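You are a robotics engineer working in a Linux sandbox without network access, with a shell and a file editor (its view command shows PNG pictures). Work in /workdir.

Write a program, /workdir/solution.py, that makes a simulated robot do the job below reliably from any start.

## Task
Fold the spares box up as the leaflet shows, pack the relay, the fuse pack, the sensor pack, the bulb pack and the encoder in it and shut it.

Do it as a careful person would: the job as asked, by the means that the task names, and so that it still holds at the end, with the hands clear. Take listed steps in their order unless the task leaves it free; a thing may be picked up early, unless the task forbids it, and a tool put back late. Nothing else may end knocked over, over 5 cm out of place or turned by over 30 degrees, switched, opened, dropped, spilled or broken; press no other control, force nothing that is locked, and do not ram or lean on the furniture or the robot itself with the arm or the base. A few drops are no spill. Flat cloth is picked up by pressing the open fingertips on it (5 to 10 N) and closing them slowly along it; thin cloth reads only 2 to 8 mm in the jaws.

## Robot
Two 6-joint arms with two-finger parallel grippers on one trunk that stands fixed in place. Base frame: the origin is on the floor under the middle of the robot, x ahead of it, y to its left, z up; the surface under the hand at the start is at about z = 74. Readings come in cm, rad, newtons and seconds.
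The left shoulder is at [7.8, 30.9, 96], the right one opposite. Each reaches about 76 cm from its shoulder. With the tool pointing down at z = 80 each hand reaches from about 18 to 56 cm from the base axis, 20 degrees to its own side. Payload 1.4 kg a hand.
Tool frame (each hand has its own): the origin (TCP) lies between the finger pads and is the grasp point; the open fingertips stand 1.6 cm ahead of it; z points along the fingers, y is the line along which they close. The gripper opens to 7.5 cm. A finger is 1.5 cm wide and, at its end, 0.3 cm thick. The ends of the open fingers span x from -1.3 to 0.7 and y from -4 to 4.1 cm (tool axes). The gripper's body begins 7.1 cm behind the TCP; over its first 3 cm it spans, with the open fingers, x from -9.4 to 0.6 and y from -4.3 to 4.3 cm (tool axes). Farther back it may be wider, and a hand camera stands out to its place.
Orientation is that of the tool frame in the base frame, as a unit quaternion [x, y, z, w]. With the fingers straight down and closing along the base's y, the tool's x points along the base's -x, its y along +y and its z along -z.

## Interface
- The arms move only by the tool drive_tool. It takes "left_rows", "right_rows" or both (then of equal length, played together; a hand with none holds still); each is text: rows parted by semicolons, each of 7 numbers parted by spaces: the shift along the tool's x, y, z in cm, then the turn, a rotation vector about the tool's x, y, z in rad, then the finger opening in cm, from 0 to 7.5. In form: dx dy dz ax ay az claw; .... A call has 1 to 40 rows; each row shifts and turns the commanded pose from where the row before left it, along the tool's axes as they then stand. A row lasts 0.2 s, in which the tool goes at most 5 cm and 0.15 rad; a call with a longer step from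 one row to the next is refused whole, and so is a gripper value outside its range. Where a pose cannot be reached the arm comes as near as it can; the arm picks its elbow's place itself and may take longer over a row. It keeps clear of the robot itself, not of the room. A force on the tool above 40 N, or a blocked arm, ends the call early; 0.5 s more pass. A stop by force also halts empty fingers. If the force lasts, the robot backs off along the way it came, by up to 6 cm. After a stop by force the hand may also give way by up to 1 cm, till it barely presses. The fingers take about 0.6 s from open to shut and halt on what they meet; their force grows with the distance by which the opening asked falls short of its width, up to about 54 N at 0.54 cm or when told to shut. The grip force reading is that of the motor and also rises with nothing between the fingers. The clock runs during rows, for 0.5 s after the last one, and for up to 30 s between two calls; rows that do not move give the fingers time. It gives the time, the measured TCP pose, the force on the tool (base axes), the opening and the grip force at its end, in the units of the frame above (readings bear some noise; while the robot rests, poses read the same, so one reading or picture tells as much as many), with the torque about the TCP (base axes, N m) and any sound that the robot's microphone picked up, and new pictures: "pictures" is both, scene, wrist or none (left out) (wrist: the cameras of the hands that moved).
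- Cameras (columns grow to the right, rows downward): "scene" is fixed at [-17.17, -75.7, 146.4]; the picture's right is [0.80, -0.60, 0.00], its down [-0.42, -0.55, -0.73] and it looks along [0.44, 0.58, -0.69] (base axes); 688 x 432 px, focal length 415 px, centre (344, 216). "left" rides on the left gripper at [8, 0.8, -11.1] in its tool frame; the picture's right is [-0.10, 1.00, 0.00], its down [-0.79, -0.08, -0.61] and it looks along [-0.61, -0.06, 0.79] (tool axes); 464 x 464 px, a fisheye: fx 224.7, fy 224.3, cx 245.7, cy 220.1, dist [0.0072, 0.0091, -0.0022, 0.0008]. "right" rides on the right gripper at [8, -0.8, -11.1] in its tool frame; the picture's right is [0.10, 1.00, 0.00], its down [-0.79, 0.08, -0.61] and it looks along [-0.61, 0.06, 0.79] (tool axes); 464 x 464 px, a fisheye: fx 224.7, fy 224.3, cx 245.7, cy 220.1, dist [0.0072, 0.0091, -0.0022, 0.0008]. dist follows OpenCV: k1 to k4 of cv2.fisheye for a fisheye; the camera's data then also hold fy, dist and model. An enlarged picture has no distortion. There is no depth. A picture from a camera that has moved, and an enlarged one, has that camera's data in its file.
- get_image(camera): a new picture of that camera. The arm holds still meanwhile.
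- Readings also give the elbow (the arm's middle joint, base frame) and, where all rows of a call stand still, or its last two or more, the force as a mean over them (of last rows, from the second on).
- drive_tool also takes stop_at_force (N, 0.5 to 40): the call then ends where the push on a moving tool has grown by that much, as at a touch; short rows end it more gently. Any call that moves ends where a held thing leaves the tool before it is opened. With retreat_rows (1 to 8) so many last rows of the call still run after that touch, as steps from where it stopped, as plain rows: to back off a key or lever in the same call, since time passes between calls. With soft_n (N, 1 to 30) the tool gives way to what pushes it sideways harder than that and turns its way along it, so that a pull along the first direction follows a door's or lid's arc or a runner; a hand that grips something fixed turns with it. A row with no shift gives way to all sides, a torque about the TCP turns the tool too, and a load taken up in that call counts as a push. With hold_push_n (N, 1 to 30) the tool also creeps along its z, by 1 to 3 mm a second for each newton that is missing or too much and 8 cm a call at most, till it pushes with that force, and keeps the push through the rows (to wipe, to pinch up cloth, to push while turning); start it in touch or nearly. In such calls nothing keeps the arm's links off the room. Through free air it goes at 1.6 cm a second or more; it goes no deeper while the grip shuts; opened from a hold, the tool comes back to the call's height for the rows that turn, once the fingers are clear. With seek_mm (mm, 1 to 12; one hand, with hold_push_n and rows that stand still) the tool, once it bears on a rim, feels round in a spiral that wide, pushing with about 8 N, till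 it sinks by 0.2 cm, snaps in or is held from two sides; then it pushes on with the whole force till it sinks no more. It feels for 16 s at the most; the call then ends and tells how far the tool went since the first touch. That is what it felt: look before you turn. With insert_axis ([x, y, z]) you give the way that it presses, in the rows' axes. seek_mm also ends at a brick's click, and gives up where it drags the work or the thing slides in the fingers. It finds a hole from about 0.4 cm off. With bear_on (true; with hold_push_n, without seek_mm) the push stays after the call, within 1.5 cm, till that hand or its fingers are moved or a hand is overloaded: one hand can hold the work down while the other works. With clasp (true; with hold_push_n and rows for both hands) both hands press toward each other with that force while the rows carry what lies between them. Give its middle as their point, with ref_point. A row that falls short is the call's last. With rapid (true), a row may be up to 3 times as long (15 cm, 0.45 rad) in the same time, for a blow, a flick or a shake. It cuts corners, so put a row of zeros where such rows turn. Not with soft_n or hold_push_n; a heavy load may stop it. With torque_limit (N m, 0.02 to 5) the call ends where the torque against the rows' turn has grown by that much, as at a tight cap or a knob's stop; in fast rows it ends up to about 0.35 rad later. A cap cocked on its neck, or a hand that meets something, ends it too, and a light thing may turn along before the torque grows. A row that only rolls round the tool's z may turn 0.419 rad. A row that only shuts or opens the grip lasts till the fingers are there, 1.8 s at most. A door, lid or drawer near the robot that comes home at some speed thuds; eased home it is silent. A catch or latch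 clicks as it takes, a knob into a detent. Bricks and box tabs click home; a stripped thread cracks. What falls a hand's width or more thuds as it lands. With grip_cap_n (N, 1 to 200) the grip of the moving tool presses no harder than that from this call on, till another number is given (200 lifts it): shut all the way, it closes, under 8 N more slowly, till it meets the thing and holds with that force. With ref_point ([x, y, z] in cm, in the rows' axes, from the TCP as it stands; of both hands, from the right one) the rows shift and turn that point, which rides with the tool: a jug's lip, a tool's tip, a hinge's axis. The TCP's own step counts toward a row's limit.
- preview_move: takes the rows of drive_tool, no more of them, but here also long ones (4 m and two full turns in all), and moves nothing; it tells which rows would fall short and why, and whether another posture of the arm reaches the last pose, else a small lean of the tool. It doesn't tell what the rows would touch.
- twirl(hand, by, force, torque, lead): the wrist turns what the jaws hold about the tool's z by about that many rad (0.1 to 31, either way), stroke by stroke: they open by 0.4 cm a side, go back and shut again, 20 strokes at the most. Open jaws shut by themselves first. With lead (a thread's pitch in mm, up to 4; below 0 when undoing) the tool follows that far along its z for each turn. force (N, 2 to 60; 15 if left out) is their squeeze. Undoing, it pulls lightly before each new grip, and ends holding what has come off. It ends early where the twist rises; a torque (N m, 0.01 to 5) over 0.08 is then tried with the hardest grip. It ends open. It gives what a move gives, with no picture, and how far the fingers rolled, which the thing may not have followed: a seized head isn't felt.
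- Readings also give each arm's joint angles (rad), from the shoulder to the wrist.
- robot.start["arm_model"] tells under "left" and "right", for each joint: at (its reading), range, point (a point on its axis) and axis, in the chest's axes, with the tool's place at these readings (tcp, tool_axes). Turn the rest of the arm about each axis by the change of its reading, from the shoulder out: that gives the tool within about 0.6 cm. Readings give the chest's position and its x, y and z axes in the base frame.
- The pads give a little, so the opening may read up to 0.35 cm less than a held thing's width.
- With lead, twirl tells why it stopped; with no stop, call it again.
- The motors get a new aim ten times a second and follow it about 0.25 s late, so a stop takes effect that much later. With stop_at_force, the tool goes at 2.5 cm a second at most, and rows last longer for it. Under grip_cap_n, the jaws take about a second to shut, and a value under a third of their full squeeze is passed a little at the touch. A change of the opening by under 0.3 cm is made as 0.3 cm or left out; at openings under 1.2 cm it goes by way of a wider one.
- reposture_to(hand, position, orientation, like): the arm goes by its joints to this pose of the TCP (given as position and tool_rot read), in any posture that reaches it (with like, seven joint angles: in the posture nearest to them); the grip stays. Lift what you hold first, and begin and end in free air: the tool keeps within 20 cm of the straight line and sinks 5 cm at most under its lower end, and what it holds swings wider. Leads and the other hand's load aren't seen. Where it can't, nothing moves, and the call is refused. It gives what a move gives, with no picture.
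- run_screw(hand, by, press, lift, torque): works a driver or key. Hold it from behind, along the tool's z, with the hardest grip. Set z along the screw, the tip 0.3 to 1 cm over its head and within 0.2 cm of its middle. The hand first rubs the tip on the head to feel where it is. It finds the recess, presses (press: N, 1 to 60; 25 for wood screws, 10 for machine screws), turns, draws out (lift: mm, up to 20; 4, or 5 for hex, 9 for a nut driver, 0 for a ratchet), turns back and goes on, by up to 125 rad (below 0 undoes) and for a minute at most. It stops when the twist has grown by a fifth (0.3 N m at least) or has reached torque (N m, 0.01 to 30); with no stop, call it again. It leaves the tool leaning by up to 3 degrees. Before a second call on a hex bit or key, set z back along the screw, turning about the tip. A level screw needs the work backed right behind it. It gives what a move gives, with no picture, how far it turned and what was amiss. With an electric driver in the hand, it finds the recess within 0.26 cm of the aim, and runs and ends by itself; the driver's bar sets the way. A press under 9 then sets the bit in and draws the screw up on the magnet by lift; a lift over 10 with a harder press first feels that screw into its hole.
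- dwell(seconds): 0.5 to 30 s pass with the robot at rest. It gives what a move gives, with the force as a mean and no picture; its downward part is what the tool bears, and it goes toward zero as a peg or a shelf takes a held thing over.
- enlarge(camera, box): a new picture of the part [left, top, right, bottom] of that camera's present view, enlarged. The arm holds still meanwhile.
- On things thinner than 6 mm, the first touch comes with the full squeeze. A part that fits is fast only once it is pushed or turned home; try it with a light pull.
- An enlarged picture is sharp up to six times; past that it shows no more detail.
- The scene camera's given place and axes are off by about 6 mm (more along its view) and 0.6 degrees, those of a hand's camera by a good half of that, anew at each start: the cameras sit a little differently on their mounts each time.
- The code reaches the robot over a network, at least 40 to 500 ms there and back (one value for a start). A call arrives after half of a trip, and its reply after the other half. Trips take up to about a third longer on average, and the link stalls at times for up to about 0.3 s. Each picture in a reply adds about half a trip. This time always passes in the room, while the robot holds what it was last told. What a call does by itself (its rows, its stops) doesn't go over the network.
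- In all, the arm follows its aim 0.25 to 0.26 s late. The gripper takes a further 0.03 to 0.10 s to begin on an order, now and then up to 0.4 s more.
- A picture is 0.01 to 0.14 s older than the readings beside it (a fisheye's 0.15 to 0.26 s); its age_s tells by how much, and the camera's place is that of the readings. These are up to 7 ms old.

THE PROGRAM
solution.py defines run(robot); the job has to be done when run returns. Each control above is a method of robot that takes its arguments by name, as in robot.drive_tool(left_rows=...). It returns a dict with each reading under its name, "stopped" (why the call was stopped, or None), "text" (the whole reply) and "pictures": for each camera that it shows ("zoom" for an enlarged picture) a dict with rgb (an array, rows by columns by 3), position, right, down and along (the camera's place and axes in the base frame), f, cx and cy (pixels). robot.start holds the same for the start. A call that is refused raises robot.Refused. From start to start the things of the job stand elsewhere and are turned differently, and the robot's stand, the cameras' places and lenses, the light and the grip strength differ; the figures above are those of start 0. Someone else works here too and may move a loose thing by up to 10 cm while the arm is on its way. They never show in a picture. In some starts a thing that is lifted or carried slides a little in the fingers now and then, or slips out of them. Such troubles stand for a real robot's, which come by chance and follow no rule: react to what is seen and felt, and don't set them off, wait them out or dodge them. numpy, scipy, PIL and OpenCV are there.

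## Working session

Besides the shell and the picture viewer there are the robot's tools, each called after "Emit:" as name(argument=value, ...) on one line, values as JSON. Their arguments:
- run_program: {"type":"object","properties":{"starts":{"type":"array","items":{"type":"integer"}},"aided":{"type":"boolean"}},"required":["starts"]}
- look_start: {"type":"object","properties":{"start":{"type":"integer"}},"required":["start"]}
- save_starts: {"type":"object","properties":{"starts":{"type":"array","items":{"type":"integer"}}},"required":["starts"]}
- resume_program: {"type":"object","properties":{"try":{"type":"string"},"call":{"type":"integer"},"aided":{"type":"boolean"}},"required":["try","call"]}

Start 0 reads:
time_s: 0.0
left_position: [28.1, 43.28, 100.2]
left_tool_rot: [-0.001, 1.0, 0.005, -0.003]
left_force: [-0.1, -0.3, -0.1]
left_wrist_torque: [0.05, -0.01, 0.01]
left_opening: 7.5
left_gripper_force: 0.0
left_joint angles: [-0.459, 0.096, 0.0, 1.639, 1.408, 1.583, -0.456]
left_elbow: [10.09, 31.99, 122.29]
right_position: [35.52, -17.06, 95.17]
right_tool_rot: [0.0, 1.0, 0.005, -0.001]
right_force: [0.8, -0.5, 0.7]
right_wrist_torque: [-0.01, 0.05, 0.01]
right_opening: 7.5
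right_gripper_force: 0.0
right_joint angles: [0.361, 0.353, 0.0, 1.522, 1.267, 1.562, 0.361]
right_elbow: [16.4, -26.1, 120.79]
chest position: [0.0, -0.01, 96.0]
chest axes: [[1.0, -0.0004, 0.0], [0.0004, 1.0, 0.0], [0.0, 0.0, 1.0]]
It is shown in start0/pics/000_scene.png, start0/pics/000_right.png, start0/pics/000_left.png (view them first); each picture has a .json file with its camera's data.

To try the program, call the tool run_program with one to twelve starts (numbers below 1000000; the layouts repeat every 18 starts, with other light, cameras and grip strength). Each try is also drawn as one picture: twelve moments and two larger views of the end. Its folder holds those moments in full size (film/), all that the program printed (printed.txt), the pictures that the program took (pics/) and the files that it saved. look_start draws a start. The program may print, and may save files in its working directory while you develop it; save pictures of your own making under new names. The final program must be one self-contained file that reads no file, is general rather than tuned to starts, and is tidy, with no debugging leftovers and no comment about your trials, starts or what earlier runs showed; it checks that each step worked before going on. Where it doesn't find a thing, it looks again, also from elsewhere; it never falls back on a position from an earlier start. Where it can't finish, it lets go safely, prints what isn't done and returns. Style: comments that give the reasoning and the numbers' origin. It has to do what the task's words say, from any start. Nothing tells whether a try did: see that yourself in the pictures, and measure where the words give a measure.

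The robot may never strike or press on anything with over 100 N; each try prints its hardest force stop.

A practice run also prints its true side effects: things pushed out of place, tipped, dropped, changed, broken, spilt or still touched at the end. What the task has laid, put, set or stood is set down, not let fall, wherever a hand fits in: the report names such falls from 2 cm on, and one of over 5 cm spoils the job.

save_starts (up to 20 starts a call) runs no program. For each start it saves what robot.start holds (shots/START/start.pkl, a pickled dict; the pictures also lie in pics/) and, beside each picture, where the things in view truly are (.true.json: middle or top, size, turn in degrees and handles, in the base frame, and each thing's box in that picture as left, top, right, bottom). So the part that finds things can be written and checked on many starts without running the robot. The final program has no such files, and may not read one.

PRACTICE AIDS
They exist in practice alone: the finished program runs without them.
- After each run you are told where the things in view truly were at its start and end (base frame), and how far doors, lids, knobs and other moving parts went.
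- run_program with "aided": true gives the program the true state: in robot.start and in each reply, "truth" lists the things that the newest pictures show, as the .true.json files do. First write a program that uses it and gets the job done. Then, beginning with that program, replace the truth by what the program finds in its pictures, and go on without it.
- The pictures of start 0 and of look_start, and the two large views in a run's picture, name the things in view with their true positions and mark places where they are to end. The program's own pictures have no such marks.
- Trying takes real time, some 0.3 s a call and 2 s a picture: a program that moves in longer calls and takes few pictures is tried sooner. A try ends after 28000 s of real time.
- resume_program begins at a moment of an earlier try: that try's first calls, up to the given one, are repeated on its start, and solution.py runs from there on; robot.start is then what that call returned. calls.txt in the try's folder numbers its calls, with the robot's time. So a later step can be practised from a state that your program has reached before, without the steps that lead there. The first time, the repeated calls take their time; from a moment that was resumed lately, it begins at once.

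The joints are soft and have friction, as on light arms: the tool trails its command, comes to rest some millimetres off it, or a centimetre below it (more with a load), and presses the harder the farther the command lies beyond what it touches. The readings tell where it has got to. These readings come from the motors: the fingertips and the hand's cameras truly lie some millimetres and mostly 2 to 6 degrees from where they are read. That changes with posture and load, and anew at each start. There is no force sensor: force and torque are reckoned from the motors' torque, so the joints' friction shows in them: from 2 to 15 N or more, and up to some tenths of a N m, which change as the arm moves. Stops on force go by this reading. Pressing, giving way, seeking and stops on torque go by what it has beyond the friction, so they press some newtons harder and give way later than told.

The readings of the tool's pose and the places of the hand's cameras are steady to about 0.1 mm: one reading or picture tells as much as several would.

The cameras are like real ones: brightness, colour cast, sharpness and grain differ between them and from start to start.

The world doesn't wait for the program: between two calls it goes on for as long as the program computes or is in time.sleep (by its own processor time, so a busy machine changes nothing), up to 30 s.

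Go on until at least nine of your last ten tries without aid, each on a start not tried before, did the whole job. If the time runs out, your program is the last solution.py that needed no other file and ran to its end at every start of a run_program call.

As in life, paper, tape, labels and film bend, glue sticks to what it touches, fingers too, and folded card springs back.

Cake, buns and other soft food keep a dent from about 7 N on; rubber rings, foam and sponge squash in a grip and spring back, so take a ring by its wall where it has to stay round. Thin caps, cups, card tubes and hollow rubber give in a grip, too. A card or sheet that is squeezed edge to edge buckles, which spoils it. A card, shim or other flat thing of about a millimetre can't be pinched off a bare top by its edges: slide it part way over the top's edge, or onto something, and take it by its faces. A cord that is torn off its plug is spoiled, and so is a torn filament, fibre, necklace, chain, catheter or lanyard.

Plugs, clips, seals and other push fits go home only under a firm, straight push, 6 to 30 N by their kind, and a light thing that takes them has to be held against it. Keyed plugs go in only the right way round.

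```bash
cd /workdir; ls -laR . | head -50; cat start0/pics/*.json; nproc; python3 -V
```

```text
.:
total 16
drwxr-xr-x  4 agent agent 4096 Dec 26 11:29 .
drwxr-xr-x 22 root  root  4096 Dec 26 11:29 ..
drwxr-xr-x  2 agent agent 4096 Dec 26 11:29 pics
drwxr-xr-x  3 agent agent 4096 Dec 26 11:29 start0

./pics:
total 8
drwxr-xr-x 2 agent agent 4096 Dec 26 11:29 .
drwxr-xr-x 4 agent agent 4096 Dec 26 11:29 ..

./start0:
total 12
drwxr-xr-x 3 agent agent 4096 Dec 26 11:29 .
drwxr-xr-x 4 agent agent 4096 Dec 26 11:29 ..
drwxr-xr-x 2 agent agent 4096 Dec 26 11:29 pics

./start0/pics:
total 1104
drwxr-xr-x 2 agent agent   4096 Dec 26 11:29 .
drwxr-xr-x 3 agent agent   4096 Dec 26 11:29 ..
-rw-r--r-- 1 agent agent    270 Jan  1  1970 000_left.json
-rw-r--r-- 1 agent agent 340276 Jan  1  1970 000_left.png
-rw-r--r-- 1 agent agent    272 Jan  1  1970 000_right.json
-rw-r--r-- 1 agent agent 306901 Jan  1  1970 000_right.png
-rw-r--r-- 1 agent agent    194 Jan  1  1970 000_scene.json
-rw-r--r-- 1 agent agent 456529 Jan  1  1970 000_scene.png
{"position": [20.16, 43.95, 111.32], "right": [0.0955, 0.9954, 0.0088], "down": [0.7913, -0.0812, 0.606], "along": [0.604, -0.0509, -0.7954], "f": 224.7, "cx": 245.7, "cy": 220.1, "fy": 224.3, "dist": [0.0072, 0.0091, -0.0022, 0.0008], "model": "fisheye", "age_s": 0.18}{"position": [27.49, -17.95, 106.26], "right": [-0.0968, 0.9952, 0.0079], "down": [0.7885, 0.0718, 0.611], "along": [0.6074, 0.0654, -0.7917], "f": 224.7, "cx": 245.7, "cy": 220.1, "fy": 224.3, "dist": [0.0072, 0.0091, -0.0022, 0.0008], "model": "fisheye", "age_s": 0.191}{"position": [-17.17, -75.7, 146.4], "right": [0.797, -0.604, 0.0], "down": [-0.4152, -0.5479, -0.7262], "along": [0.4386, 0.5788, -0.6875], "f": 415.4, "cx": 344.0, "cy": 216.0, "age_s": 0.065}2
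Python 3.13.15
```

View /workdir/start0/pics/000_scene.png

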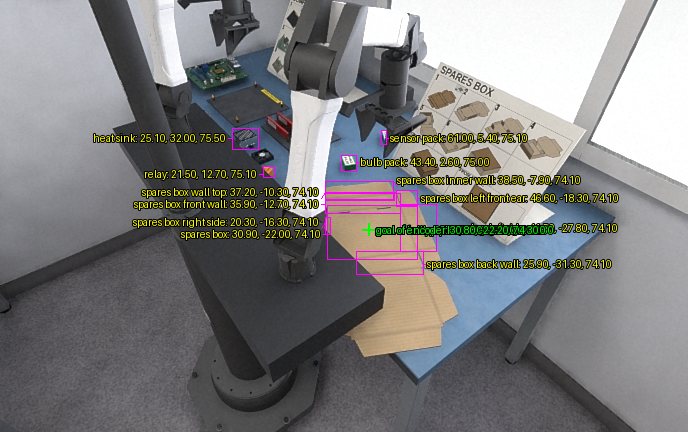

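View /workdir/start0/pics/000_right.png

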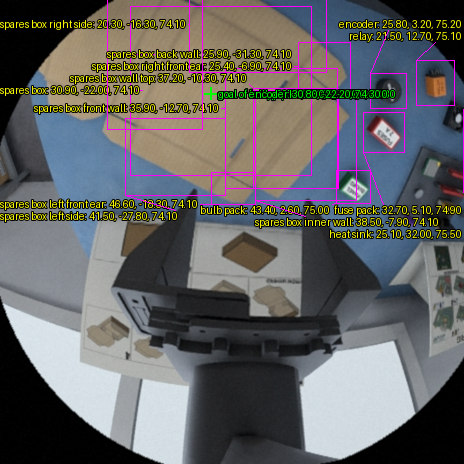

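View /workdir/start0/pics/000_left.png

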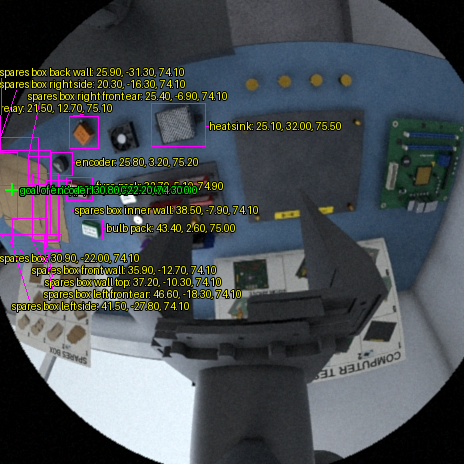

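Emit:
save_starts(starts=[0,1,2,3,4,5,6,7,8,9,10,11,12,13,14,15,16,17])

```text
shots/0: start.pkl, pics/000_scene.true.json, pics/000_right.true.json, pics/000_left.true.json
shots/1: start.pkl, pics/000_scene.true.json, pics/000_right.true.json, pics/000_left.true.json
shots/2: start.pkl, pics/000_scene.true.json, pics/000_right.true.json, pics/000_left.true.json
shots/3: start.pkl, pics/000_scene.true.json, pics/000_right.true.json, pics/000_left.true.json
shots/4: start.pkl, pics/000_scene.true.json, pics/000_right.true.json, pics/000_left.true.json
shots/5: start.pkl, pics/000_scene.true.json, pics/000_right.true.json, pics/000_left.true.json
shots/6: start.pkl, pics/000_scene.true.json, pics/000_right.true.json, pics/000_left.true.json
shots/7: start.pkl, pics/000_scene.true.json, pics/000_right.true.json, pics/000_left.true.json
shots/8: start.pkl, pics/000_scene.true.json, pics/000_right.true.json, pics/000_left.true.json
shots/9: start.pkl, pics/000_scene.true.json, pics/000_right.true.json, pics/000_left.true.json
shots/10: start.pkl, pics/000_scene.true.json, pics/000_right.true.json, pics/000_left.true.json
shots/11: start.pkl, pics/000_scene.true.json, pics/000_right.true.json, pics/000_left.true.json
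shots/12: start.pkl, pics/000_scene.true.json, pics/000_right.true.json, pics/000_left.true.json
shots/13: start.pkl, pics/000_scene.true.json, pics/000_right.true.json, pics/000_left.true.json
shots/14: start.pkl, pics/000_scene.true.json, pics/000_right.true.json, pics/000_left.true.json
shots/15: start.pkl, pics/000_scene.true.json, pics/000_right.true.json, pics/000_left.true.json
shots/16: start.pkl, pics/000_scene.true.json, pics/000_right.true.json, pics/000_left.true.json
shots/17: start.pkl, pics/000_scene.true.json, pics/000_right.true.json, pics/000_left.true.json
```

```bash
cd /workdir; ls shots/0 shots/0/pics; cat shots/0/pics/000_scene.true.json; echo; cat shots/0/pics/000_right.true.json; echo; cat shots/0/pics/000_left.true.json; python3 -c "
import pickle
d=pickle.load(open('shots/0/start.pkl','rb'))
for k,v in d.items():
    if k!='pictures': print(k,repr(v))
print({k:list(v.keys()) for k,v in d['pictures'].items()})
"; pip list 2>/dev/null; free -g
```

```text
shots/0:
pics
start.pkl

shots/0/pics:
000_left.json
000_left.png
000_left.true.json
000_right.json
000_right.png
000_right.true.json
000_scene.json
000_scene.png
000_scene.true.json
{"time_s": 0.0, "things": [{"name": "spares box", "centre": [30.9, -22.0, 74.1], "size": [19.3, 16.3, 0.3], "yaw": 152.0, "tilt": 0, "foot_top_z": [74.0, 74.3], "box": [327, 205, 417, 259]}, {"name": "relay", "centre": [21.5, 12.7, 75.1], "size": [3.6, 2.8, 2.2], "yaw": -153.0, "tilt": 0, "foot_top_z": [74.0, 76.1], "box": [263, 166, 274, 177]}, {"name": "spares box inside", "top": [30.8, -22.2, 74.3], "size": [16.6, 12.6], "yaw": 152.0}, {"name": "fuse pack", "centre": [32.7, 5.1, 74.9], "size": [5.5, 3.0, 1.8], "yaw": -112.0, "tilt": 0, "foot_top_z": [74.0, 75.8]}, {"name": "sensor pack", "centre": [61.0, 5.4, 75.1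], "size": [6.6, 3.0, 2.2], "yaw": 59.0, "tilt": 0, "foot_top_z": [74.0, 76.2], "box": [381, 130, 386, 144]}, {"name": "bulb pack", "centre": [43.4, 2.6, 75.0], "size": [4.8, 3.4, 2.0], "yaw": -113.0, "tilt": 0, "foot_top_z": [74.0, 76.0], "box": [341, 155, 356, 171]}, {"name": "encoder", "centre": [25.8, 3.2, 75.2], "size": [3.8, 3.8, 2.4], "yaw": -147.0, "tilt": 0, "foot_top_z": [74.0, 76.4]}, {"name": "spares box front wall", "centre": [35.9, -12.7, 74.1], "moves": "turns", "axis": [0.88, -0.47, 0.0], "pivot": [34.8, -14.9, 74.1], "now": -0.0, "shut_open": [90.0, 0.0], "box": [325, 193, 400, 213]}, {"name": "spares box wall top", "centre": [37.2, -10.3, 74.1], "moves": "turns", "axis": [0.88, -0.47, 0.0], "pivot": [37.0, -10.6, 74.1], "now": -0.0, "shut_open": [90.0, 0.0], "box": [325, 192, 394, 200]}, {"name": "spares box inner wall", "centre": [38.5, -7.9, 74.1], "handles": [[39.2, -6.6, 74.1]], "moves": "turns", "axis": [0.88, -0.47, 0.0], "pivot": [37.4, -10.0, 74.1], "now": -0.0, "shut_open": [90.0, 0.0], "box": [325, 181, 393, 199]}, {"name": "spares box left front ear", "centre": [46.6, -18.3, 74.1], "handles": [[46.8, -15.8, 74.1]], "moves": "turns", "axis": [0.88, -0.47, 0.0], "pivot": [45.3, -20.9, 74.1], "now": -0.0, "shut_open": [90.0, 0.0], "box": [396, 190, 417, 206]}, {"name": "spares box left side", "centre": [41.5, -27.8, 74.1], "moves": "turns", "axis": [-0.47, -0.88, 0.0], "pivot": [39.4, -26.6, 74.1], "now": 0.0, "shut_open": [90.0, 0.0], "box": [400, 204, 436, 251]}, {"name": "spares box right front ear", "centre": [25.4, -6.9, 74.1], "handles": [[26.8, -5.1, 74.1]], "moves": "turns", "axis": [0.88, -0.47, 0.0], "pivot": [23.9, -9.4, 74.1], "now": -0.0, "shut_open": [90.0, 0.0]}, {"name": "spares box right side", "centre": [20.3, -16.3, 74.1], "moves":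 "turns", "axis": [0.47, 0.88, 0.0], "pivot": [22.4, -17.5, 74.1], "now": 0.0, "shut_open": [90.0, 0.0], "box": [325, 217, 330, 234]}, {"name": "spares box back wall", "centre": [25.9, -31.3, 74.1], "moves": "turns", "axis": [-0.88, 0.47, 0.0], "pivot": [27.0, -29.2, 74.1], "now": -0.0, "shut_open": [90.0, 0.0], "box": [356, 251, 423, 274]}, {"name": "heat sink", "centre": [25.1, 32.0, 75.5], "size": [8.6, 5.6, 3.0], "yaw": -90.0, "tilt": 0, "foot_top_z": [74.0, 77.0], "box": [232, 128, 258, 149]}]}
{"time_s": 0.0, "things": [{"name": "spares box", "centre": [30.9, -22.0, 74.1], "size": [19.3, 16.3, 0.3], "yaw": 152.0, "tilt": 0, "foot_top_z": [74.0, 74.3], "box": [130, 6, 311, 175]}, {"name": "relay", "centre": [21.5, 12.7, 75.1], "size": [3.6, 2.8, 2.2], "yaw": -153.0, "tilt": 0, "foot_top_z": [74.0, 76.1], "box": [416, 60, 454, 105]}, {"name": "spares box inside", "top": [30.8, -22.2, 74.3], "size": [16.6, 12.6], "yaw": 152.0}, {"name": "fuse pack", "centre": [32.7, 5.1, 74.9], "size": [5.5, 3.0, 1.8], "yaw": -112.0, "tilt": 0, "foot_top_z": [74.0, 75.8], "box": [363, 112, 404, 152]}, {"name": "sensor pack", "centre": [61.0, 5.4, 75.1], "size": [6.6, 3.0, 2.2], "yaw": 59.0, "tilt": 0, "foot_top_z": [74.0, 76.2]}, {"name": "bulb pack", "centre": [43.4, 2.6, 75.0], "size": [4.8, 3.4, 2.0], "yaw": -113.0, "tilt": 0, "foot_top_z": [74.0, 76.0], "box": [336, 170, 370, 203]}, {"name": "encoder", "centre": [25.8, 3.2, 75.2], "size": [3.8, 3.8, 2.4], "yaw": -147.0, "tilt": 0, "foot_top_z": [74.0, 76.4], "box": [370, 73, 406, 108]}, {"name": "spares box front wall", "centre": [35.9, -12.7, 74.1], "moves": "turns", "axis": [0.88, -0.47, 0.0], "pivot": [34.8, -14.9, 74.1], "now": -0.0, "shut_open": [90.0, 0.0], "box": [225, 68, 337, 188]}, {"name": "spares box wall top", "centre":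 [37.2, -10.3, 74.1], "moves": "turns", "axis": [0.88, -0.47, 0.0], "pivot": [37.0, -10.6, 74.1], "now": -0.0, "shut_open": [90.0, 0.0], "box": [253, 88, 338, 188]}, {"name": "spares box inner wall", "centre": [38.5, -7.9, 74.1], "handles": [[39.2, -6.6, 74.1]], "moves": "turns", "axis": [0.88, -0.47, 0.0], "pivot": [37.4, -10.0, 74.1], "now": -0.0, "shut_open": [90.0, 0.0], "box": [255, 90, 356, 200]}, {"name": "spares box left front ear", "centre": [46.6, -18.3, 74.1], "handles": [[46.8, -15.8, 74.1]], "moves": "turns", "axis": [0.88, -0.47, 0.0], "pivot": [45.3, -20.9, 74.1], "now": -0.0, "shut_open": [90.0, 0.0], "box": [211, 172, 255, 204]}, {"name": "spares box left side", "centre": [41.5, -27.8, 74.1], "moves": "turns", "axis": [-0.47, -0.88, 0.0], "pivot": [39.4, -26.6, 74.1], "now": 0.0, "shut_open": [90.0, 0.0], "box": [125, 118, 225, 195]}, {"name": "spares box right front ear", "centre": [25.4, -6.9, 74.1], "handles": [[26.8, -5.1, 74.1]], "moves": "turns", "axis": [0.88, -0.47, 0.0], "pivot": [23.9, -9.4, 74.1], "now": -0.0, "shut_open": [90.0, 0.0], "box": [298, 42, 350, 95]}, {"name": "spares box right side", "centre": [20.3, -16.3, 74.1], "moves": "turns", "axis": [0.47, 0.88, 0.0], "pivot": [22.4, -17.5, 74.1], "now": 0.0, "shut_open": [90.0, 0.0], "box": [189, -20, 326, 72]}, {"name": "spares box back wall", "centre": [25.9, -31.3, 74.1], "moves": "turns", "axis": [-0.88, 0.47, 0.0], "pivot": [27.0, -29.2, 74.1], "now": -0.0, "shut_open": [90.0, 0.0], "box": [107, -12, 202, 129]}, {"name": "heat sink", "centre": [25.1, 32.0, 75.5], "size": [8.6, 5.6, 3.0], "yaw": -90.0, "tilt": 0, "foot_top_z": [74.0, 77.0], "box": [463, 109, 501, 156]}]}
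{"time_s": 0.0, "things": [{"name": "spares box", "centre": [30.9, -22.0, 74.1], "size": [19.3, 16.3, 0.3], "yaw": 152.0, "tilt": 0, "foot_top_z": [74.0, 74.3], "box": [-5, 150, 50, 234]}, {"name": "relay", "centre": [21.5, 12.7, 75.1], "size": [3.6, 2.8, 2.2], "yaw": -153.0, "tilt": 0, "foot_top_z": [74.0, 76.1], "box": [69, 116, 98, 148]}, {"name": "spares box inside", "top": [30.8, -22.2, 74.3], "size": [16.6, 12.6], "yaw": 152.0}, {"name": "fuse pack", "centre": [32.7, 5.1, 74.9], "size": [5.5, 3.0, 1.8], "yaw": -112.0, "tilt": 0, "foot_top_z": [74.0, 75.8], "box": [66, 177, 92, 200]}, {"name": "sensor pack", "centre": [61.0, 5.4, 75.1], "size": [6.6, 3.0, 2.2], "yaw": 59.0, "tilt": 0, "foot_top_z": [74.0, 76.2]}, {"name": "bulb pack", "centre": [43.4, 2.6, 75.0], "size": [4.8, 3.4, 2.0], "yaw": -113.0, "tilt": 0, "foot_top_z": [74.0, 76.0], "box": [81, 219, 102, 239]}, {"name": "encoder", "centre": [25.8, 3.2, 75.2], "size": [3.8, 3.8, 2.4], "yaw": -147.0, "tilt": 0, "foot_top_z": [74.0, 76.4], "box": [51, 152, 72, 175]}, {"name": "spares box front wall", "centre": [35.9, -12.7, 74.1], "moves": "turns", "axis": [0.88, -0.47, 0.0], "pivot": [34.8, -14.9, 74.1], "now": -0.0, "shut_open": [90.0, 0.0], "box": [32, 173, 58, 240]}, {"name": "spares box wall top", "centre": [37.2, -10.3, 74.1], "moves": "turns", "axis": [0.88, -0.47, 0.0], "pivot": [37.0, -10.6, 74.1], "now": -0.0, "shut_open": [90.0, 0.0], "box": [45, 180, 59, 239]}, {"name": "spares box inner wall", "centre": [38.5, -7.9, 74.1], "handles": [[39.2, -6.6, 74.1]], "moves": "turns", "axis": [0.88, -0.47, 0.0], "pivot": [37.4, -10.0, 74.1], "now": -0.0, "shut_open": [90.0, 0.0], "box": [46, 180, 71, 243]}, {"name": "spares box left front ear", "centre": [46.6, -18.3, 74.1], "handles": [[46.8, -15.8, 74.1]], "moves":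 "turns", "axis": [0.88, -0.47, 0.0], "pivot": [45.3, -20.9, 74.1], "now": -0.0, "shut_open": [90.0, 0.0], "box": [44, 234, 61, 250]}, {"name": "spares box left side", "centre": [41.5, -27.8, 74.1], "moves": "turns", "axis": [-0.47, -0.88, 0.0], "pivot": [39.4, -26.6, 74.1], "now": 0.0, "shut_open": [90.0, 0.0], "box": [12, 218, 47, 245]}, {"name": "spares box right front ear", "centre": [25.4, -6.9, 74.1], "handles": [[26.8, -5.1, 74.1]], "moves": "turns", "axis": [0.88, -0.47, 0.0], "pivot": [23.9, -9.4, 74.1], "now": -0.0, "shut_open": [90.0, 0.0], "box": [28, 156, 51, 184]}, {"name": "spares box right side", "centre": [20.3, -16.3, 74.1], "moves": "turns", "axis": [0.47, 0.88, 0.0], "pivot": [22.4, -17.5, 74.1], "now": 0.0, "shut_open": [90.0, 0.0], "box": [-6, 137, 38, 185]}, {"name": "spares box back wall", "centre": [25.9, -31.3, 74.1], "moves": "turns", "axis": [-0.88, 0.47, 0.0], "pivot": [27.0, -29.2, 74.1], "now": -0.0, "shut_open": [90.0, 0.0], "box": [-14, 152, 17, 219]}, {"name": "heat sink", "centre": [25.1, 32.0, 75.5], "size": [8.6, 5.6, 3.0], "yaw": -90.0, "tilt": 0, "foot_top_z": [74.0, 77.0], "box": [151, 103, 205, 146]}]}stopped None
text 'time_s: 0.0\nleft_position: [28.1, 43.28, 100.2]\nleft_tool_rot: [-0.001, 1.0, 0.005, -0.003]\nleft_force: [-0.1, -0.3, -0.1]\nleft_wrist_torque: [0.05, -0.01, 0.01]\nleft_opening: 7.5\nleft_gripper_force: 0.0\nleft_joint angles: [-0.459, 0.096, 0.0, 1.639, 1.408, 1.583, -0.456]\nleft_elbow: [10.09, 31.99, 122.29]\nright_position: [35.52, -17.06, 95.17]\nright_tool_rot: [0.0, 1.0, 0.005, -0.001]\nright_force: [0.8, -0.5, 0.7]\nright_wrist_torque: [-0.01, 0.05, 0.01]\nright_opening: 7.5\nright_gripper_force: 0.0\nright_joint angles: [0.361, 0.353, 0.0, 1.522, 1.267, 1.562, 0.361]\nright_elbow: [16.4, -26.1, 120.79]\nchest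 position: [0.0, -0.01, 96.0]\nchest axes: [[1.0, -0.0004, 0.0], [0.0004, 1.0, 0.0], [0.0, 0.0, 1.0]]'
time_s 0.0
left_position [28.1, 43.28, 100.2]
left_tool_rot [-0.001, 1.0, 0.005, -0.003]
left_force [-0.1, -0.3, -0.1]
left_wrist_torque [0.05, -0.01, 0.01]
left_opening 7.5
left_gripper_force 0.0
left_joint angles [-0.459, 0.096, 0.0, 1.639, 1.408, 1.583, -0.456]
left_elbow [10.09, 31.99, 122.29]
right_position [35.52, -17.06, 95.17]
right_tool_rot [0.0, 1.0, 0.005, -0.001]
right_force [0.8, -0.5, 0.7]
right_wrist_torque [-0.01, 0.05, 0.01]
right_opening 7.5
right_gripper_force 0.0
right_joint angles [0.361, 0.353, 0.0, 1.522, 1.267, 1.562, 0.361]
right_elbow [16.4, -26.1, 120.79]
chest position [0.0, -0.01, 96.0]
chest axes [[1.0, -0.0004, 0.0], [0.0004, 1.0, 0.0], [0.0, 0.0, 1.0]]
arm_model {'left': {'at': [-0.45902, 0.09617, 0.0, 1.63904, 1.40831, 1.58284, -0.45623], 'range': [[-2.58309, 3.01942], [-1.53589, 2.05949], [0.0, 0.0], [0.03491, 3.05433], [-1.53589, 1.53589], [0.03491, 3.10669], [-2.05949, 2.05949]], 'point': [[6.0, 30.0, -4.09], [7.79, 30.88, 0.0], [7.79, 30.88, 0.0], [10.07, 32.01, 26.28], [32.61, 43.15, 28.19], [36.14, 44.9, 20.78], [32.57, 43.18, 17.26]], 'axis': [[0.0, 0.0, -1.0], [-0.4431, 0.8965, 0.0], [0.0, 0.0, 0.0], [-0.4431, 0.8965, 0.0], [-0.4431, 0.8965, 0.0], [0.8965, 0.4431, -0.002], [0.0071, -0.01, 0.9999]], 'slides': [False, False, False, False, False, False, False], 'tcp': [28.08, 43.3, 4.19], 'tool_axes': [[-1.0, -0.0029, 0.0071], [-0.0028, 0.9999, 0.01], [-0.0071, 0.01, -0.9999]]}, 'right': {'at': [0.36076, 0.35273, 0.0, 1.52123, 1.26711, 1.5619, 0.36076], 'range': [[-2.58309, 3.01942], [-1.53589, 2.05949], [0.0, 0.0], [0.03491, 3.05433], [-1.53589, 1.53589], [0.03491, 3.10669], [-2.05949, 2.05949]], 'point': [[6.0, -30.0, -4.09], [7.87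, -29.29, 0.0], [7.87, -29.29, 0.0], [16.4, -26.07, 24.78], [39.96, -17.19, 23.19], [43.66, -15.79, 15.79], [39.95, -17.16, 12.26]], 'axis': [[0.0, 0.0, 1.0], [-0.353, 0.9356, 0.0], [0.0, 0.0, 0.0], [-0.353, 0.9356, 0.0], [-0.353, 0.9356, 0.0], [-0.9356, -0.353, -0.0007], [-0.0025, 0.0085, -1.0]], 'slides': [False, False, False, False, False, False, False], 'tcp': [35.52, -17.05, -0.83], 'tool_axes': [[-1.0, 0.0, 0.0025], [0.0, 1.0, 0.0085], [-0.0025, 0.0085, -1.0]]}}
{'scene': ['position', 'right', 'down', 'along', 'f', 'cx', 'cy', 'age_s', 'rgb'], 'right': ['position', 'right', 'down', 'along', 'f', 'cx', 'cy', 'fy', 'dist', 'model', 'age_s', 'rgb'], 'left': ['position', 'right', 'down', 'along', 'f', 'cx', 'cy', 'fy', 'dist', 'model', 'age_s', 'rgb']}
               total        used        free      shared  buff/cache   available
Mem:               3           0           3           0           0           3
Swap:              0           0           0
```

```bash
cd /workdir; python3 -c "
import numpy, scipy, cv2, PIL; print(numpy.__version__, scipy.__version__, cv2.__version__, PIL.__version__)
try:
    import matplotlib; print('mpl')
except Exception as e: print(e)
try:
    import mujoco; print('mj')
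except Exception as e: print(e)
"
python3 - <<'E'
import json,glob
from PIL import Image
for s in range(18):
    T={}
    for c in ['scene','left','right']:
        for t in json.load(open(f'shots/{s}/pics/000_{c}.true.json'))['things']: T[t['name']]=t
    print(s, {k:(v.get('centre'),v.get('yaw'),v.get('size')) for k,v in T.items() if 'size' in v and 'centre' in v})
    print('   ',[k for k in T if 'size' not in T[k]])
ims=[Image.open(f'shots/{s}/pics/000_scene.png') for s in range(18)]
for j in range(3):
    W=Image.new('RGB',(688*2,432*3))
    for i in range(6): W.paste(ims[j*6+i],((i%2)*688,(i//2)*432))
    W.save(f'/tmp/sc{j}.png')
E
```

```text
2.3.5 1.16.1 4.12.0 12.3.0
No module named 'matplotlib'
mj
0 {'spares box': ([30.9, -22.0, 74.1], 152.0, [19.3, 16.3, 0.3]), 'relay': ([21.5, 12.7, 75.1], -153.0, [3.6, 2.8, 2.2]), 'fuse pack': ([32.7, 5.1, 74.9], -112.0, [5.5, 3.0, 1.8]), 'sensor pack': ([61.0, 5.4, 75.1], 59.0, [6.6, 3.0, 2.2]), 'bulb pack': ([43.4, 2.6, 75.0], -113.0, [4.8, 3.4, 2.0]), 'encoder': ([25.8, 3.2, 75.2], -147.0, [3.8, 3.8, 2.4]), 'heat sink': ([25.1, 32.0, 75.5], -90.0, [8.6, 5.6, 3.0])}
    ['spares box front wall', 'spares box wall top', 'spares box inner wall', 'spares box left front ear', 'spares box left side', 'spares box right front ear', 'spares box right side', 'spares box back wall']
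1 {'spares box': ([40.8, -22.2, 74.1], -155.0, [19.3, 16.3, 0.3]), 'relay': ([37.3, 10.0, 75.1], 3.0, [3.6, 2.8, 2.2]), 'fuse pack': ([26.8, 10.7, 74.9], -119.0, [5.5, 3.0, 1.8]), 'sensor pack': ([33.6, 2.3, 75.1], 0.0, [6.6, 3.0, 2.2]), 'bulb pack': ([52.1, 8.0, 75.0], -111.0, [4.8, 3.4, 2.0]), 'encoder': ([51.3, 0.8, 75.2], -63.0, [3.8, 3.8, 2.4]), 'processor fan': ([30.1, 21.0, 74.7], -90.0, [5.0, 5.0, 1.5]), 'processor': ([41.1, 18.2, 76.0], -90.0, [3.8, 3.8, 0.4]), 'coin cell': ([47.1, 18.2, 76.0], -90.0, [2.0, 2.0, 0.3])}
    ['spares box front wall', 'spares box wall top', 'spares box inner wall', 'spares box right front ear', 'spares box right side', 'spares box left front ear']
2 {'spares box': ([48.9, -5.0, 74.1], -155.0, [19.3, 16.3, 0.3]), 'relay': ([61.0, 15.3, 75.1], -69.0, [3.6, 2.8, 2.2]), 'fuse pack': ([47.3, 19.6, 74.9], 100.0, [5.5, 3.0, 1.8]), 'sensor pack': ([38.9, 18.8, 75.1], 166.0, [6.6, 3.0, 2.2]), 'bulb pack': ([55.1, 25.4, 75.0], -80.0, [4.8, 3.4, 2.0]), 'encoder': ([74.9, 15.0, 75.2], -122.0, [3.8, 3.8, 2.4]), 'heat sink': ([45.1, 47.0, 75.5], -90.0, [8.6, 5.6, 3.0])}
    ['spares box right front ear', 'spares box right side', 'spares box front wall', 'spares box wall top', 'spares box inner wall', 'spares box right back ear', 'spares box back wall', 'spares box right lid wing']
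3 {'spares box': ([39.9, -5.3, 74.1], 159.0, [19.3, 16.3, 0.3]), 'relay': ([31.7, 17.0, 75.1], 62.0, [3.6, 2.8, 2.2]), 'fuse pack': ([42.0, 24.6, 74.9], 57.0, [5.5, 3.0, 1.8]), 'sensor pack': ([50.2, 22.0, 75.1], 42.0, [6.6, 3.0, 2.2]), 'bulb pack': ([31.6, 27.1, 75.0], 131.0, [4.8, 3.4, 2.0]), 'encoder': ([67.1, 23.1, 75.2], -4.0, [3.8, 3.8, 2.4]), 'processor fan': ([35.1, 36.0, 74.7], -90.0, [5.0, 5.0, 1.5]), 'processor': ([46.1, 33.2, 76.0], -90.0, [3.8, 3.8, 0.4]), 'coin cell': ([52.1, 33.2, 76.0], -90.0, [2.0, 2.0, 0.3]), 'red memory module': ([45.4, 44.2, 76.4], -90.0, [13.3, 0.6, 3.2])}
    ['spares box right side', 'spares box right back ear', 'spares box back wall', 'spares box right front ear', 'spares box right lid wing']
4 {'spares box': ([48.2, -28.6, 74.1], 163.0, [19.3, 16.3, 0.3]), 'relay': ([28.7, -5.5, 75.1], -143.0, [3.6, 2.8, 2.2]), 'fuse pack': ([43.2, 1.3, 74.9], -2.0, [5.5, 3.0, 1.8]), 'sensor pack': ([51.6, -0.4, 75.1], -1.0, [6.6, 3.0, 2.2]), 'bulb pack': ([60.1, -6.6, 75.0], -58.0, [4.8, 3.4, 2.0]), 'encoder': ([33.5, 5.2, 75.2], -160.0, [3.8, 3.8, 2.4]), 'processor fan': ([35.1, 16.0, 74.7], -90.0, [5.0, 5.0, 1.5]), 'processor': ([46.1, 13.2, 76.0], -90.0, [3.8, 3.8, 0.4]), 'heat sink': ([35.1, 27.0, 75.5], -90.0, [8.6, 5.6, 3.0]), 'red memory module': ([45.4, 24.2, 76.4], -90.0, [13.3, 0.6, 3.2])}
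    ['spares box right side', 'spares box right back ear', 'spares box right front ear', 'spares box back wall', 'spares box right lid wing']
5 {'spares box': ([37.7, -9.3, 74.1], -167.0, [19.3, 16.3, 0.3]), 'relay': ([53.0, -0.2, 75.1], -76.0, [3.6, 2.8, 2.2]), 'fuse pack': ([32.6, 15.1, 74.9], -113.0, [5.5, 3.0, 1.8]), 'sensor pack': ([20.3, 13.5, 75.1], 58.0, [6.6, 3.0, 2.2]), 'bulb pack': ([46.0, 16.3, 75.0], 172.0, [4.8, 3.4, 2.0]), 'encoder': ([55.0, 15.5, 75.2], 41.0, [3.8, 3.8, 2.4]), 'processor': ([36.1, 23.2, 76.0], -90.0, [3.8, 3.8, 0.4]), 'coin cell': ([42.1, 23.2, 76.0], -90.0, [2.0, 2.0, 0.3]), 'purple licence dongle': ([47.8, 23.2, 76.9], -90.0, [1.7, 0.9, 4.2]), 'processor fan': ([25.1, 26.0, 74.7], -90.0, [5.0, 5.0, 1.5])}
    ['spares box right side', 'spares box right back ear', 'spares box inner wall', 'spares box back wall', 'spares box right front ear']
6 {'spares box': ([41.3, -9.2, 74.1], -175.0, [19.3, 16.3, 0.3]), 'relay': ([25.2, 11.3, 75.1], -124.0, [3.6, 2.8, 2.2]), 'fuse pack': ([32.4, 21.8, 74.9], -107.0, [5.5, 3.0, 1.8]), 'sensor pack': ([41.8, 17.6, 75.1], -118.0, [6.6, 3.0, 2.2]), 'bulb pack': ([64.5, 19.7, 75.0], 35.0, [4.8, 3.4, 2.0]), 'encoder': ([33.7, 14.4, 75.2], -2.0, [3.8, 3.8, 2.4]), 'processor fan': ([30.1, 31.0, 74.7], -90.0, [5.0, 5.0, 1.5]), 'processor': ([41.1, 28.2, 76.0], -90.0, [3.8, 3.8, 0.4]), 'red memory module': ([40.4, 39.2, 76.4], -90.0, [13.3, 0.6, 3.2]), 'coin cell': ([47.1, 28.2, 76.0], -90.0, [2.0, 2.0, 0.3])}
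    ['spares box right side', 'spares box right back ear', 'spares box right front ear', 'spares box back wall', 'spares box front wall']
7 {'spares box': ([31.1, -15.5, 74.1], 151.0, [19.3, 16.3, 0.3]), 'relay': ([19.9, 14.6, 75.1], 97.0, [3.6, 2.8, 2.2]), 'fuse pack': ([25.3, 15.9, 74.9], -90.0, [5.5, 3.0, 1.8]), 'sensor pack': ([35.5, 14.5, 75.1], -55.0, [6.6, 3.0, 2.2]), 'bulb pack': ([42.6, 5.8, 75.0], -102.0, [4.8, 3.4, 2.0]), 'encoder': ([49.5, 2.0, 75.2], 91.0, [3.8, 3.8, 2.4]), 'processor': ([36.1, 23.2, 76.0], -90.0, [3.8, 3.8, 0.4]), 'coin cell': ([42.1, 23.2, 76.0], -90.0, [2.0, 2.0, 0.3]), 'purple licence dongle': ([47.8, 23.2, 76.9], -90.0, [1.7, 0.9, 4.2]), 'processor fan': ([25.1, 26.0, 74.7], -90.0, [5.0, 5.0, 1.5]), 'red memory module': ([39.4, 34.2, 76.4], -90.0, [13.3, 0.6, 3.2])}
    ['spares box left side', 'spares box front wall', 'spares box back wall']
8 {'spares box': ([35.7, -8.8, 74.1], -158.0, [19.3, 16.3, 0.3]), 'relay': ([23.9, 14.4, 75.1], 60.0, [3.6, 2.8, 2.2]), 'fuse pack': ([25.3, 21.1, 74.9], 144.0, [5.5, 3.0, 1.8]), 'sensor pack': ([33.7, 18.4, 75.1], 169.0, [6.6, 3.0, 2.2]), 'bulb pack': ([64.8, 15.5, 75.0], 2.0, [4.8, 3.4, 2.0]), 'encoder': ([56.6, 14.1, 75.2], -169.0, [3.8, 3.8, 2.4]), 'processor fan': ([30.1, 31.0, 74.7], -90.0, [5.0, 5.0, 1.5]), 'processor': ([41.1, 28.2, 76.0], -90.0, [3.8, 3.8, 0.4]), 'red memory module': ([40.4, 39.2, 76.4], -90.0, [13.3, 0.6, 3.2])}
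    ['spares box front wall', 'spares box right front ear', 'spares box wall top', 'spares box inner wall', 'spares box right side', 'spares box left front ear']
9 {'spares box': ([45.8, -9.4, 74.1], 157.0, [19.3, 16.3, 0.3]), 'relay': ([65.9, 4.5, 75.1], -47.0, [3.6, 2.8, 2.2]), 'fuse pack': ([39.6, 20.5, 74.9], 161.0, [5.5, 3.0, 1.8]), 'sensor pack': ([52.5, 16.9, 75.1], -106.0, [6.6, 3.0, 2.2]), 'bulb pack': ([61.1, 20.3, 75.0], -158.0, [4.8, 3.4, 2.0]), 'encoder': ([76.1, 13.2, 75.2], -155.0, [3.8, 3.8, 2.4]), 'processor fan': ([40.1, 31.0, 74.7], -90.0, [5.0, 5.0, 1.5]), 'processor': ([51.1, 28.2, 76.0], -90.0, [3.8, 3.8, 0.4]), 'heat sink': ([40.1, 42.0, 75.5], -90.0, [8.6, 5.6, 3.0]), 'coin cell': ([57.1, 28.2, 76.0], -90.0, [2.0, 2.0, 0.3]), 'red memory module': ([50.4, 39.2, 76.4], -90.0, [13.3, 0.6, 3.2])}
    ['spares box lid flap', 'spares box right front ear', 'spares box left lid wing', 'spares box lid']
10 {'spares box': ([49.5, -7.0, 74.1], 172.0, [19.3, 16.3, 0.3]), 'relay': ([29.2, 10.0, 75.1], 120.0, [3.6, 2.8, 2.2]), 'fuse pack': ([39.2, 20.4, 74.9], -155.0, [5.5, 3.0, 1.8]), 'sensor pack': ([31.1, 2.4, 75.1], -98.0, [6.6, 3.0, 2.2]), 'bulb pack': ([22.6, 20.7, 75.0], -130.0, [4.8, 3.4, 2.0]), 'encoder': ([55.8, 18.1, 75.2], -101.0, [3.8, 3.8, 2.4]), 'processor': ([41.1, 28.2, 76.0], -90.0, [3.8, 3.8, 0.4]), 'processor fan': ([30.1, 31.0, 74.7], -90.0, [5.0, 5.0, 1.5]), 'coin cell': ([47.1, 28.2, 76.0], -90.0, [2.0, 2.0, 0.3]), 'red memory module': ([40.4, 39.2, 76.4], -90.0, [13.3, 0.6, 3.2])}
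    ['spares box right side', 'spares box right back ear', 'spares box right front ear', 'spares box right lid wing', 'spares box back wall']
11 {'spares box': ([44.3, -16.5, 74.1], -178.0, [19.3, 16.3, 0.3]), 'relay': ([35.6, 18.9, 75.1], -123.0, [3.6, 2.8, 2.2]), 'fuse pack': ([35.2, 8.0, 74.9], 112.0, [5.5, 3.0, 1.8]), 'sensor pack': ([48.7, 11.9, 75.1], 52.0, [6.6, 3.0, 2.2]), 'bulb pack': ([68.8, 7.7, 75.0], -130.0, [4.8, 3.4, 2.0]), 'encoder': ([59.1, 11.5, 75.2], -174.0, [3.8, 3.8, 2.4]), 'processor fan': ([40.1, 26.0, 74.7], -90.0, [5.0, 5.0, 1.5]), 'processor': ([51.1, 23.2, 76.0], -90.0, [3.8, 3.8, 0.4])}
    ['spares box right side', 'spares box right front ear', 'spares box right back ear', 'spares box front wall', 'spares box wall top', 'spares box back wall', 'spares box inner wall']
12 {'spares box': ([45.9, -13.4, 74.1], -152.0, [19.3, 16.3, 0.3]), 'relay': ([31.7, 14.6, 75.1], 59.0, [3.6, 2.8, 2.2]), 'fuse pack': ([55.7, 9.4, 74.9], 108.0, [5.5, 3.0, 1.8]), 'sensor pack': ([39.2, 16.7, 75.1], -53.0, [6.6, 3.0, 2.2]), 'bulb pack': ([48.6, 12.1, 75.0], 65.0, [4.8, 3.4, 2.0]), 'encoder': ([64.6, 7.3, 75.2], 46.0, [3.8, 3.8, 2.4]), 'processor fan': ([40.1, 26.0, 74.7], -90.0, [5.0, 5.0, 1.5]), 'processor': ([51.1, 23.2, 76.0], -90.0, [3.8, 3.8, 0.4]), 'heat sink': ([40.1, 37.0, 75.5], -90.0, [8.6, 5.6, 3.0]), 'red memory module': ([50.4, 34.2, 76.4], -90.0, [13.3, 0.6, 3.2]), 'coin cell': ([57.1, 23.2, 76.0], -90.0, [2.0, 2.0, 0.3])}
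    ['spares box right front ear', 'spares box right side', 'spares box inner wall', 'spares box front wall']
13 {'spares box': ([49.1, -21.6, 74.1], 160.0, [19.3, 16.3, 0.3]), 'relay': ([38.6, 15.0, 75.1], 178.0, [3.6, 2.8, 2.2]), 'fuse pack': ([35.0, 2.1, 74.9], -111.0, [5.5, 3.0, 1.8]), 'sensor pack': ([51.5, 8.0, 75.1], 10.0, [6.6, 3.0, 2.2]), 'bulb pack': ([67.1, -4.0, 75.0], 165.0, [4.8, 3.4, 2.0]), 'encoder': ([61.8, 8.0, 75.2], -76.0, [3.8, 3.8, 2.4]), 'test plate': ([51.6, 52.5, 75.5], -90.0, [23.0, 21.0, 3.0]), 'heat sink': ([40.1, 32.0, 75.5], -90.0, [8.6, 5.6, 3.0])}
    ['spares box right side', 'spares box right front ear', 'spares box right back ear', 'spares box front wall', 'spares box back wall', 'spares box wall top', 'spares box inner wall']
14 {'spares box': ([30.5, -26.2, 74.1], -179.0, [19.3, 16.3, 0.3]), 'relay': ([23.4, 3.8, 75.1], 63.0, [3.6, 2.8, 2.2]), 'fuse pack': ([39.7, -3.5, 74.9], 27.0, [5.5, 3.0, 1.8]), 'sensor pack': ([41.5, 4.8, 75.1], -90.0, [6.6, 3.0, 2.2]), 'bulb pack': ([47.6, -4.7, 75.0], 79.0, [4.8, 3.4, 2.0]), 'encoder': ([56.5, -11.5, 75.2], -170.0, [3.8, 3.8, 2.4]), 'processor': ([41.1, 13.2, 76.0], -90.0, [3.8, 3.8, 0.4]), 'processor fan': ([30.1, 16.0, 74.7], -90.0, [5.0, 5.0, 1.5]), 'coin cell': ([47.1, 13.2, 76.0], -90.0, [2.0, 2.0, 0.3])}
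    ['spares box left side', 'spares box front wall', 'spares box back wall', 'spares box left front ear', 'spares box wall top', 'spares box left back ear']
15 {'spares box': ([30.9, -26.5, 74.1], 154.0, [19.3, 16.3, 0.3]), 'relay': ([18.0, -9.4, 75.1], -74.0, [3.6, 2.8, 2.2]), 'fuse pack': ([32.8, -2.8, 74.9], -31.0, [5.5, 3.0, 1.8]), 'sensor pack': ([42.1, 0.5, 75.1], 68.0, [6.6, 3.0, 2.2]), 'bulb pack': ([20.8, 6.1, 75.0], -78.0, [4.8, 3.4, 2.0]), 'encoder': ([32.0, 4.5, 75.2], -89.0, [3.8, 3.8, 2.4]), 'processor': ([36.1, 13.2, 76.0], -90.0, [3.8, 3.8, 0.4]), 'processor fan': ([25.1, 16.0, 74.7], -90.0, [5.0, 5.0, 1.5])}
    ['spares box right front ear', 'spares box front wall', 'spares box right side', 'spares box wall top', 'spares box inner wall', 'spares box back wall', 'spares box left side']
16 {'spares box': ([44.1, -20.2, 74.1], 150.0, [19.3, 16.3, 0.3]), 'relay': ([42.6, 9.9, 75.1], 27.0, [3.6, 2.8, 2.2]), 'fuse pack': ([34.7, 4.4, 74.9], 15.0, [5.5, 3.0, 1.8]), 'sensor pack': ([67.3, -12.5, 75.1], -4.0, [6.6, 3.0, 2.2]), 'bulb pack': ([52.0, 2.5, 75.0], 77.0, [4.8, 3.4, 2.0]), 'encoder': ([58.9, 3.8, 75.2], 70.0, [3.8, 3.8, 2.4]), 'processor fan': ([40.1, 16.0, 74.7], -90.0, [5.0, 5.0, 1.5])}
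    ['spares box right back ear', 'spares box right side', 'spares box back wall', 'spares box right lid wing', 'spares box lid', 'spares box right front ear', 'spares box front wall', 'spares box left back ear']
17 {'spares box': ([39.9, -12.5, 74.1], 154.0, [19.3, 16.3, 0.3]), 'relay': ([29.3, 21.8, 75.1], 90.0, [3.6, 2.8, 2.2]), 'fuse pack': ([22.9, 12.3, 74.9], 36.0, [5.5, 3.0, 1.8]), 'sensor pack': ([33.9, 12.2, 75.1], 84.0, [6.6, 3.0, 2.2]), 'bulb pack': ([66.1, 18.2, 75.0], -96.0, [4.8, 3.4, 2.0]), 'encoder': ([55.9, 17.6, 75.2], 4.0, [3.8, 3.8, 2.4]), 'processor': ([41.1, 28.2, 76.0], -90.0, [3.8, 3.8, 0.4]), 'processor fan': ([30.1, 31.0, 74.7], -90.0, [5.0, 5.0, 1.5]), 'coin cell': ([47.1, 28.2, 76.0], -90.0, [2.0, 2.0, 0.3])}
    ['spares box right side', 'spares box right front ear', 'spares box right back ear', 'spares box front wall', 'spares box back wall', 'spares box wall top']
```

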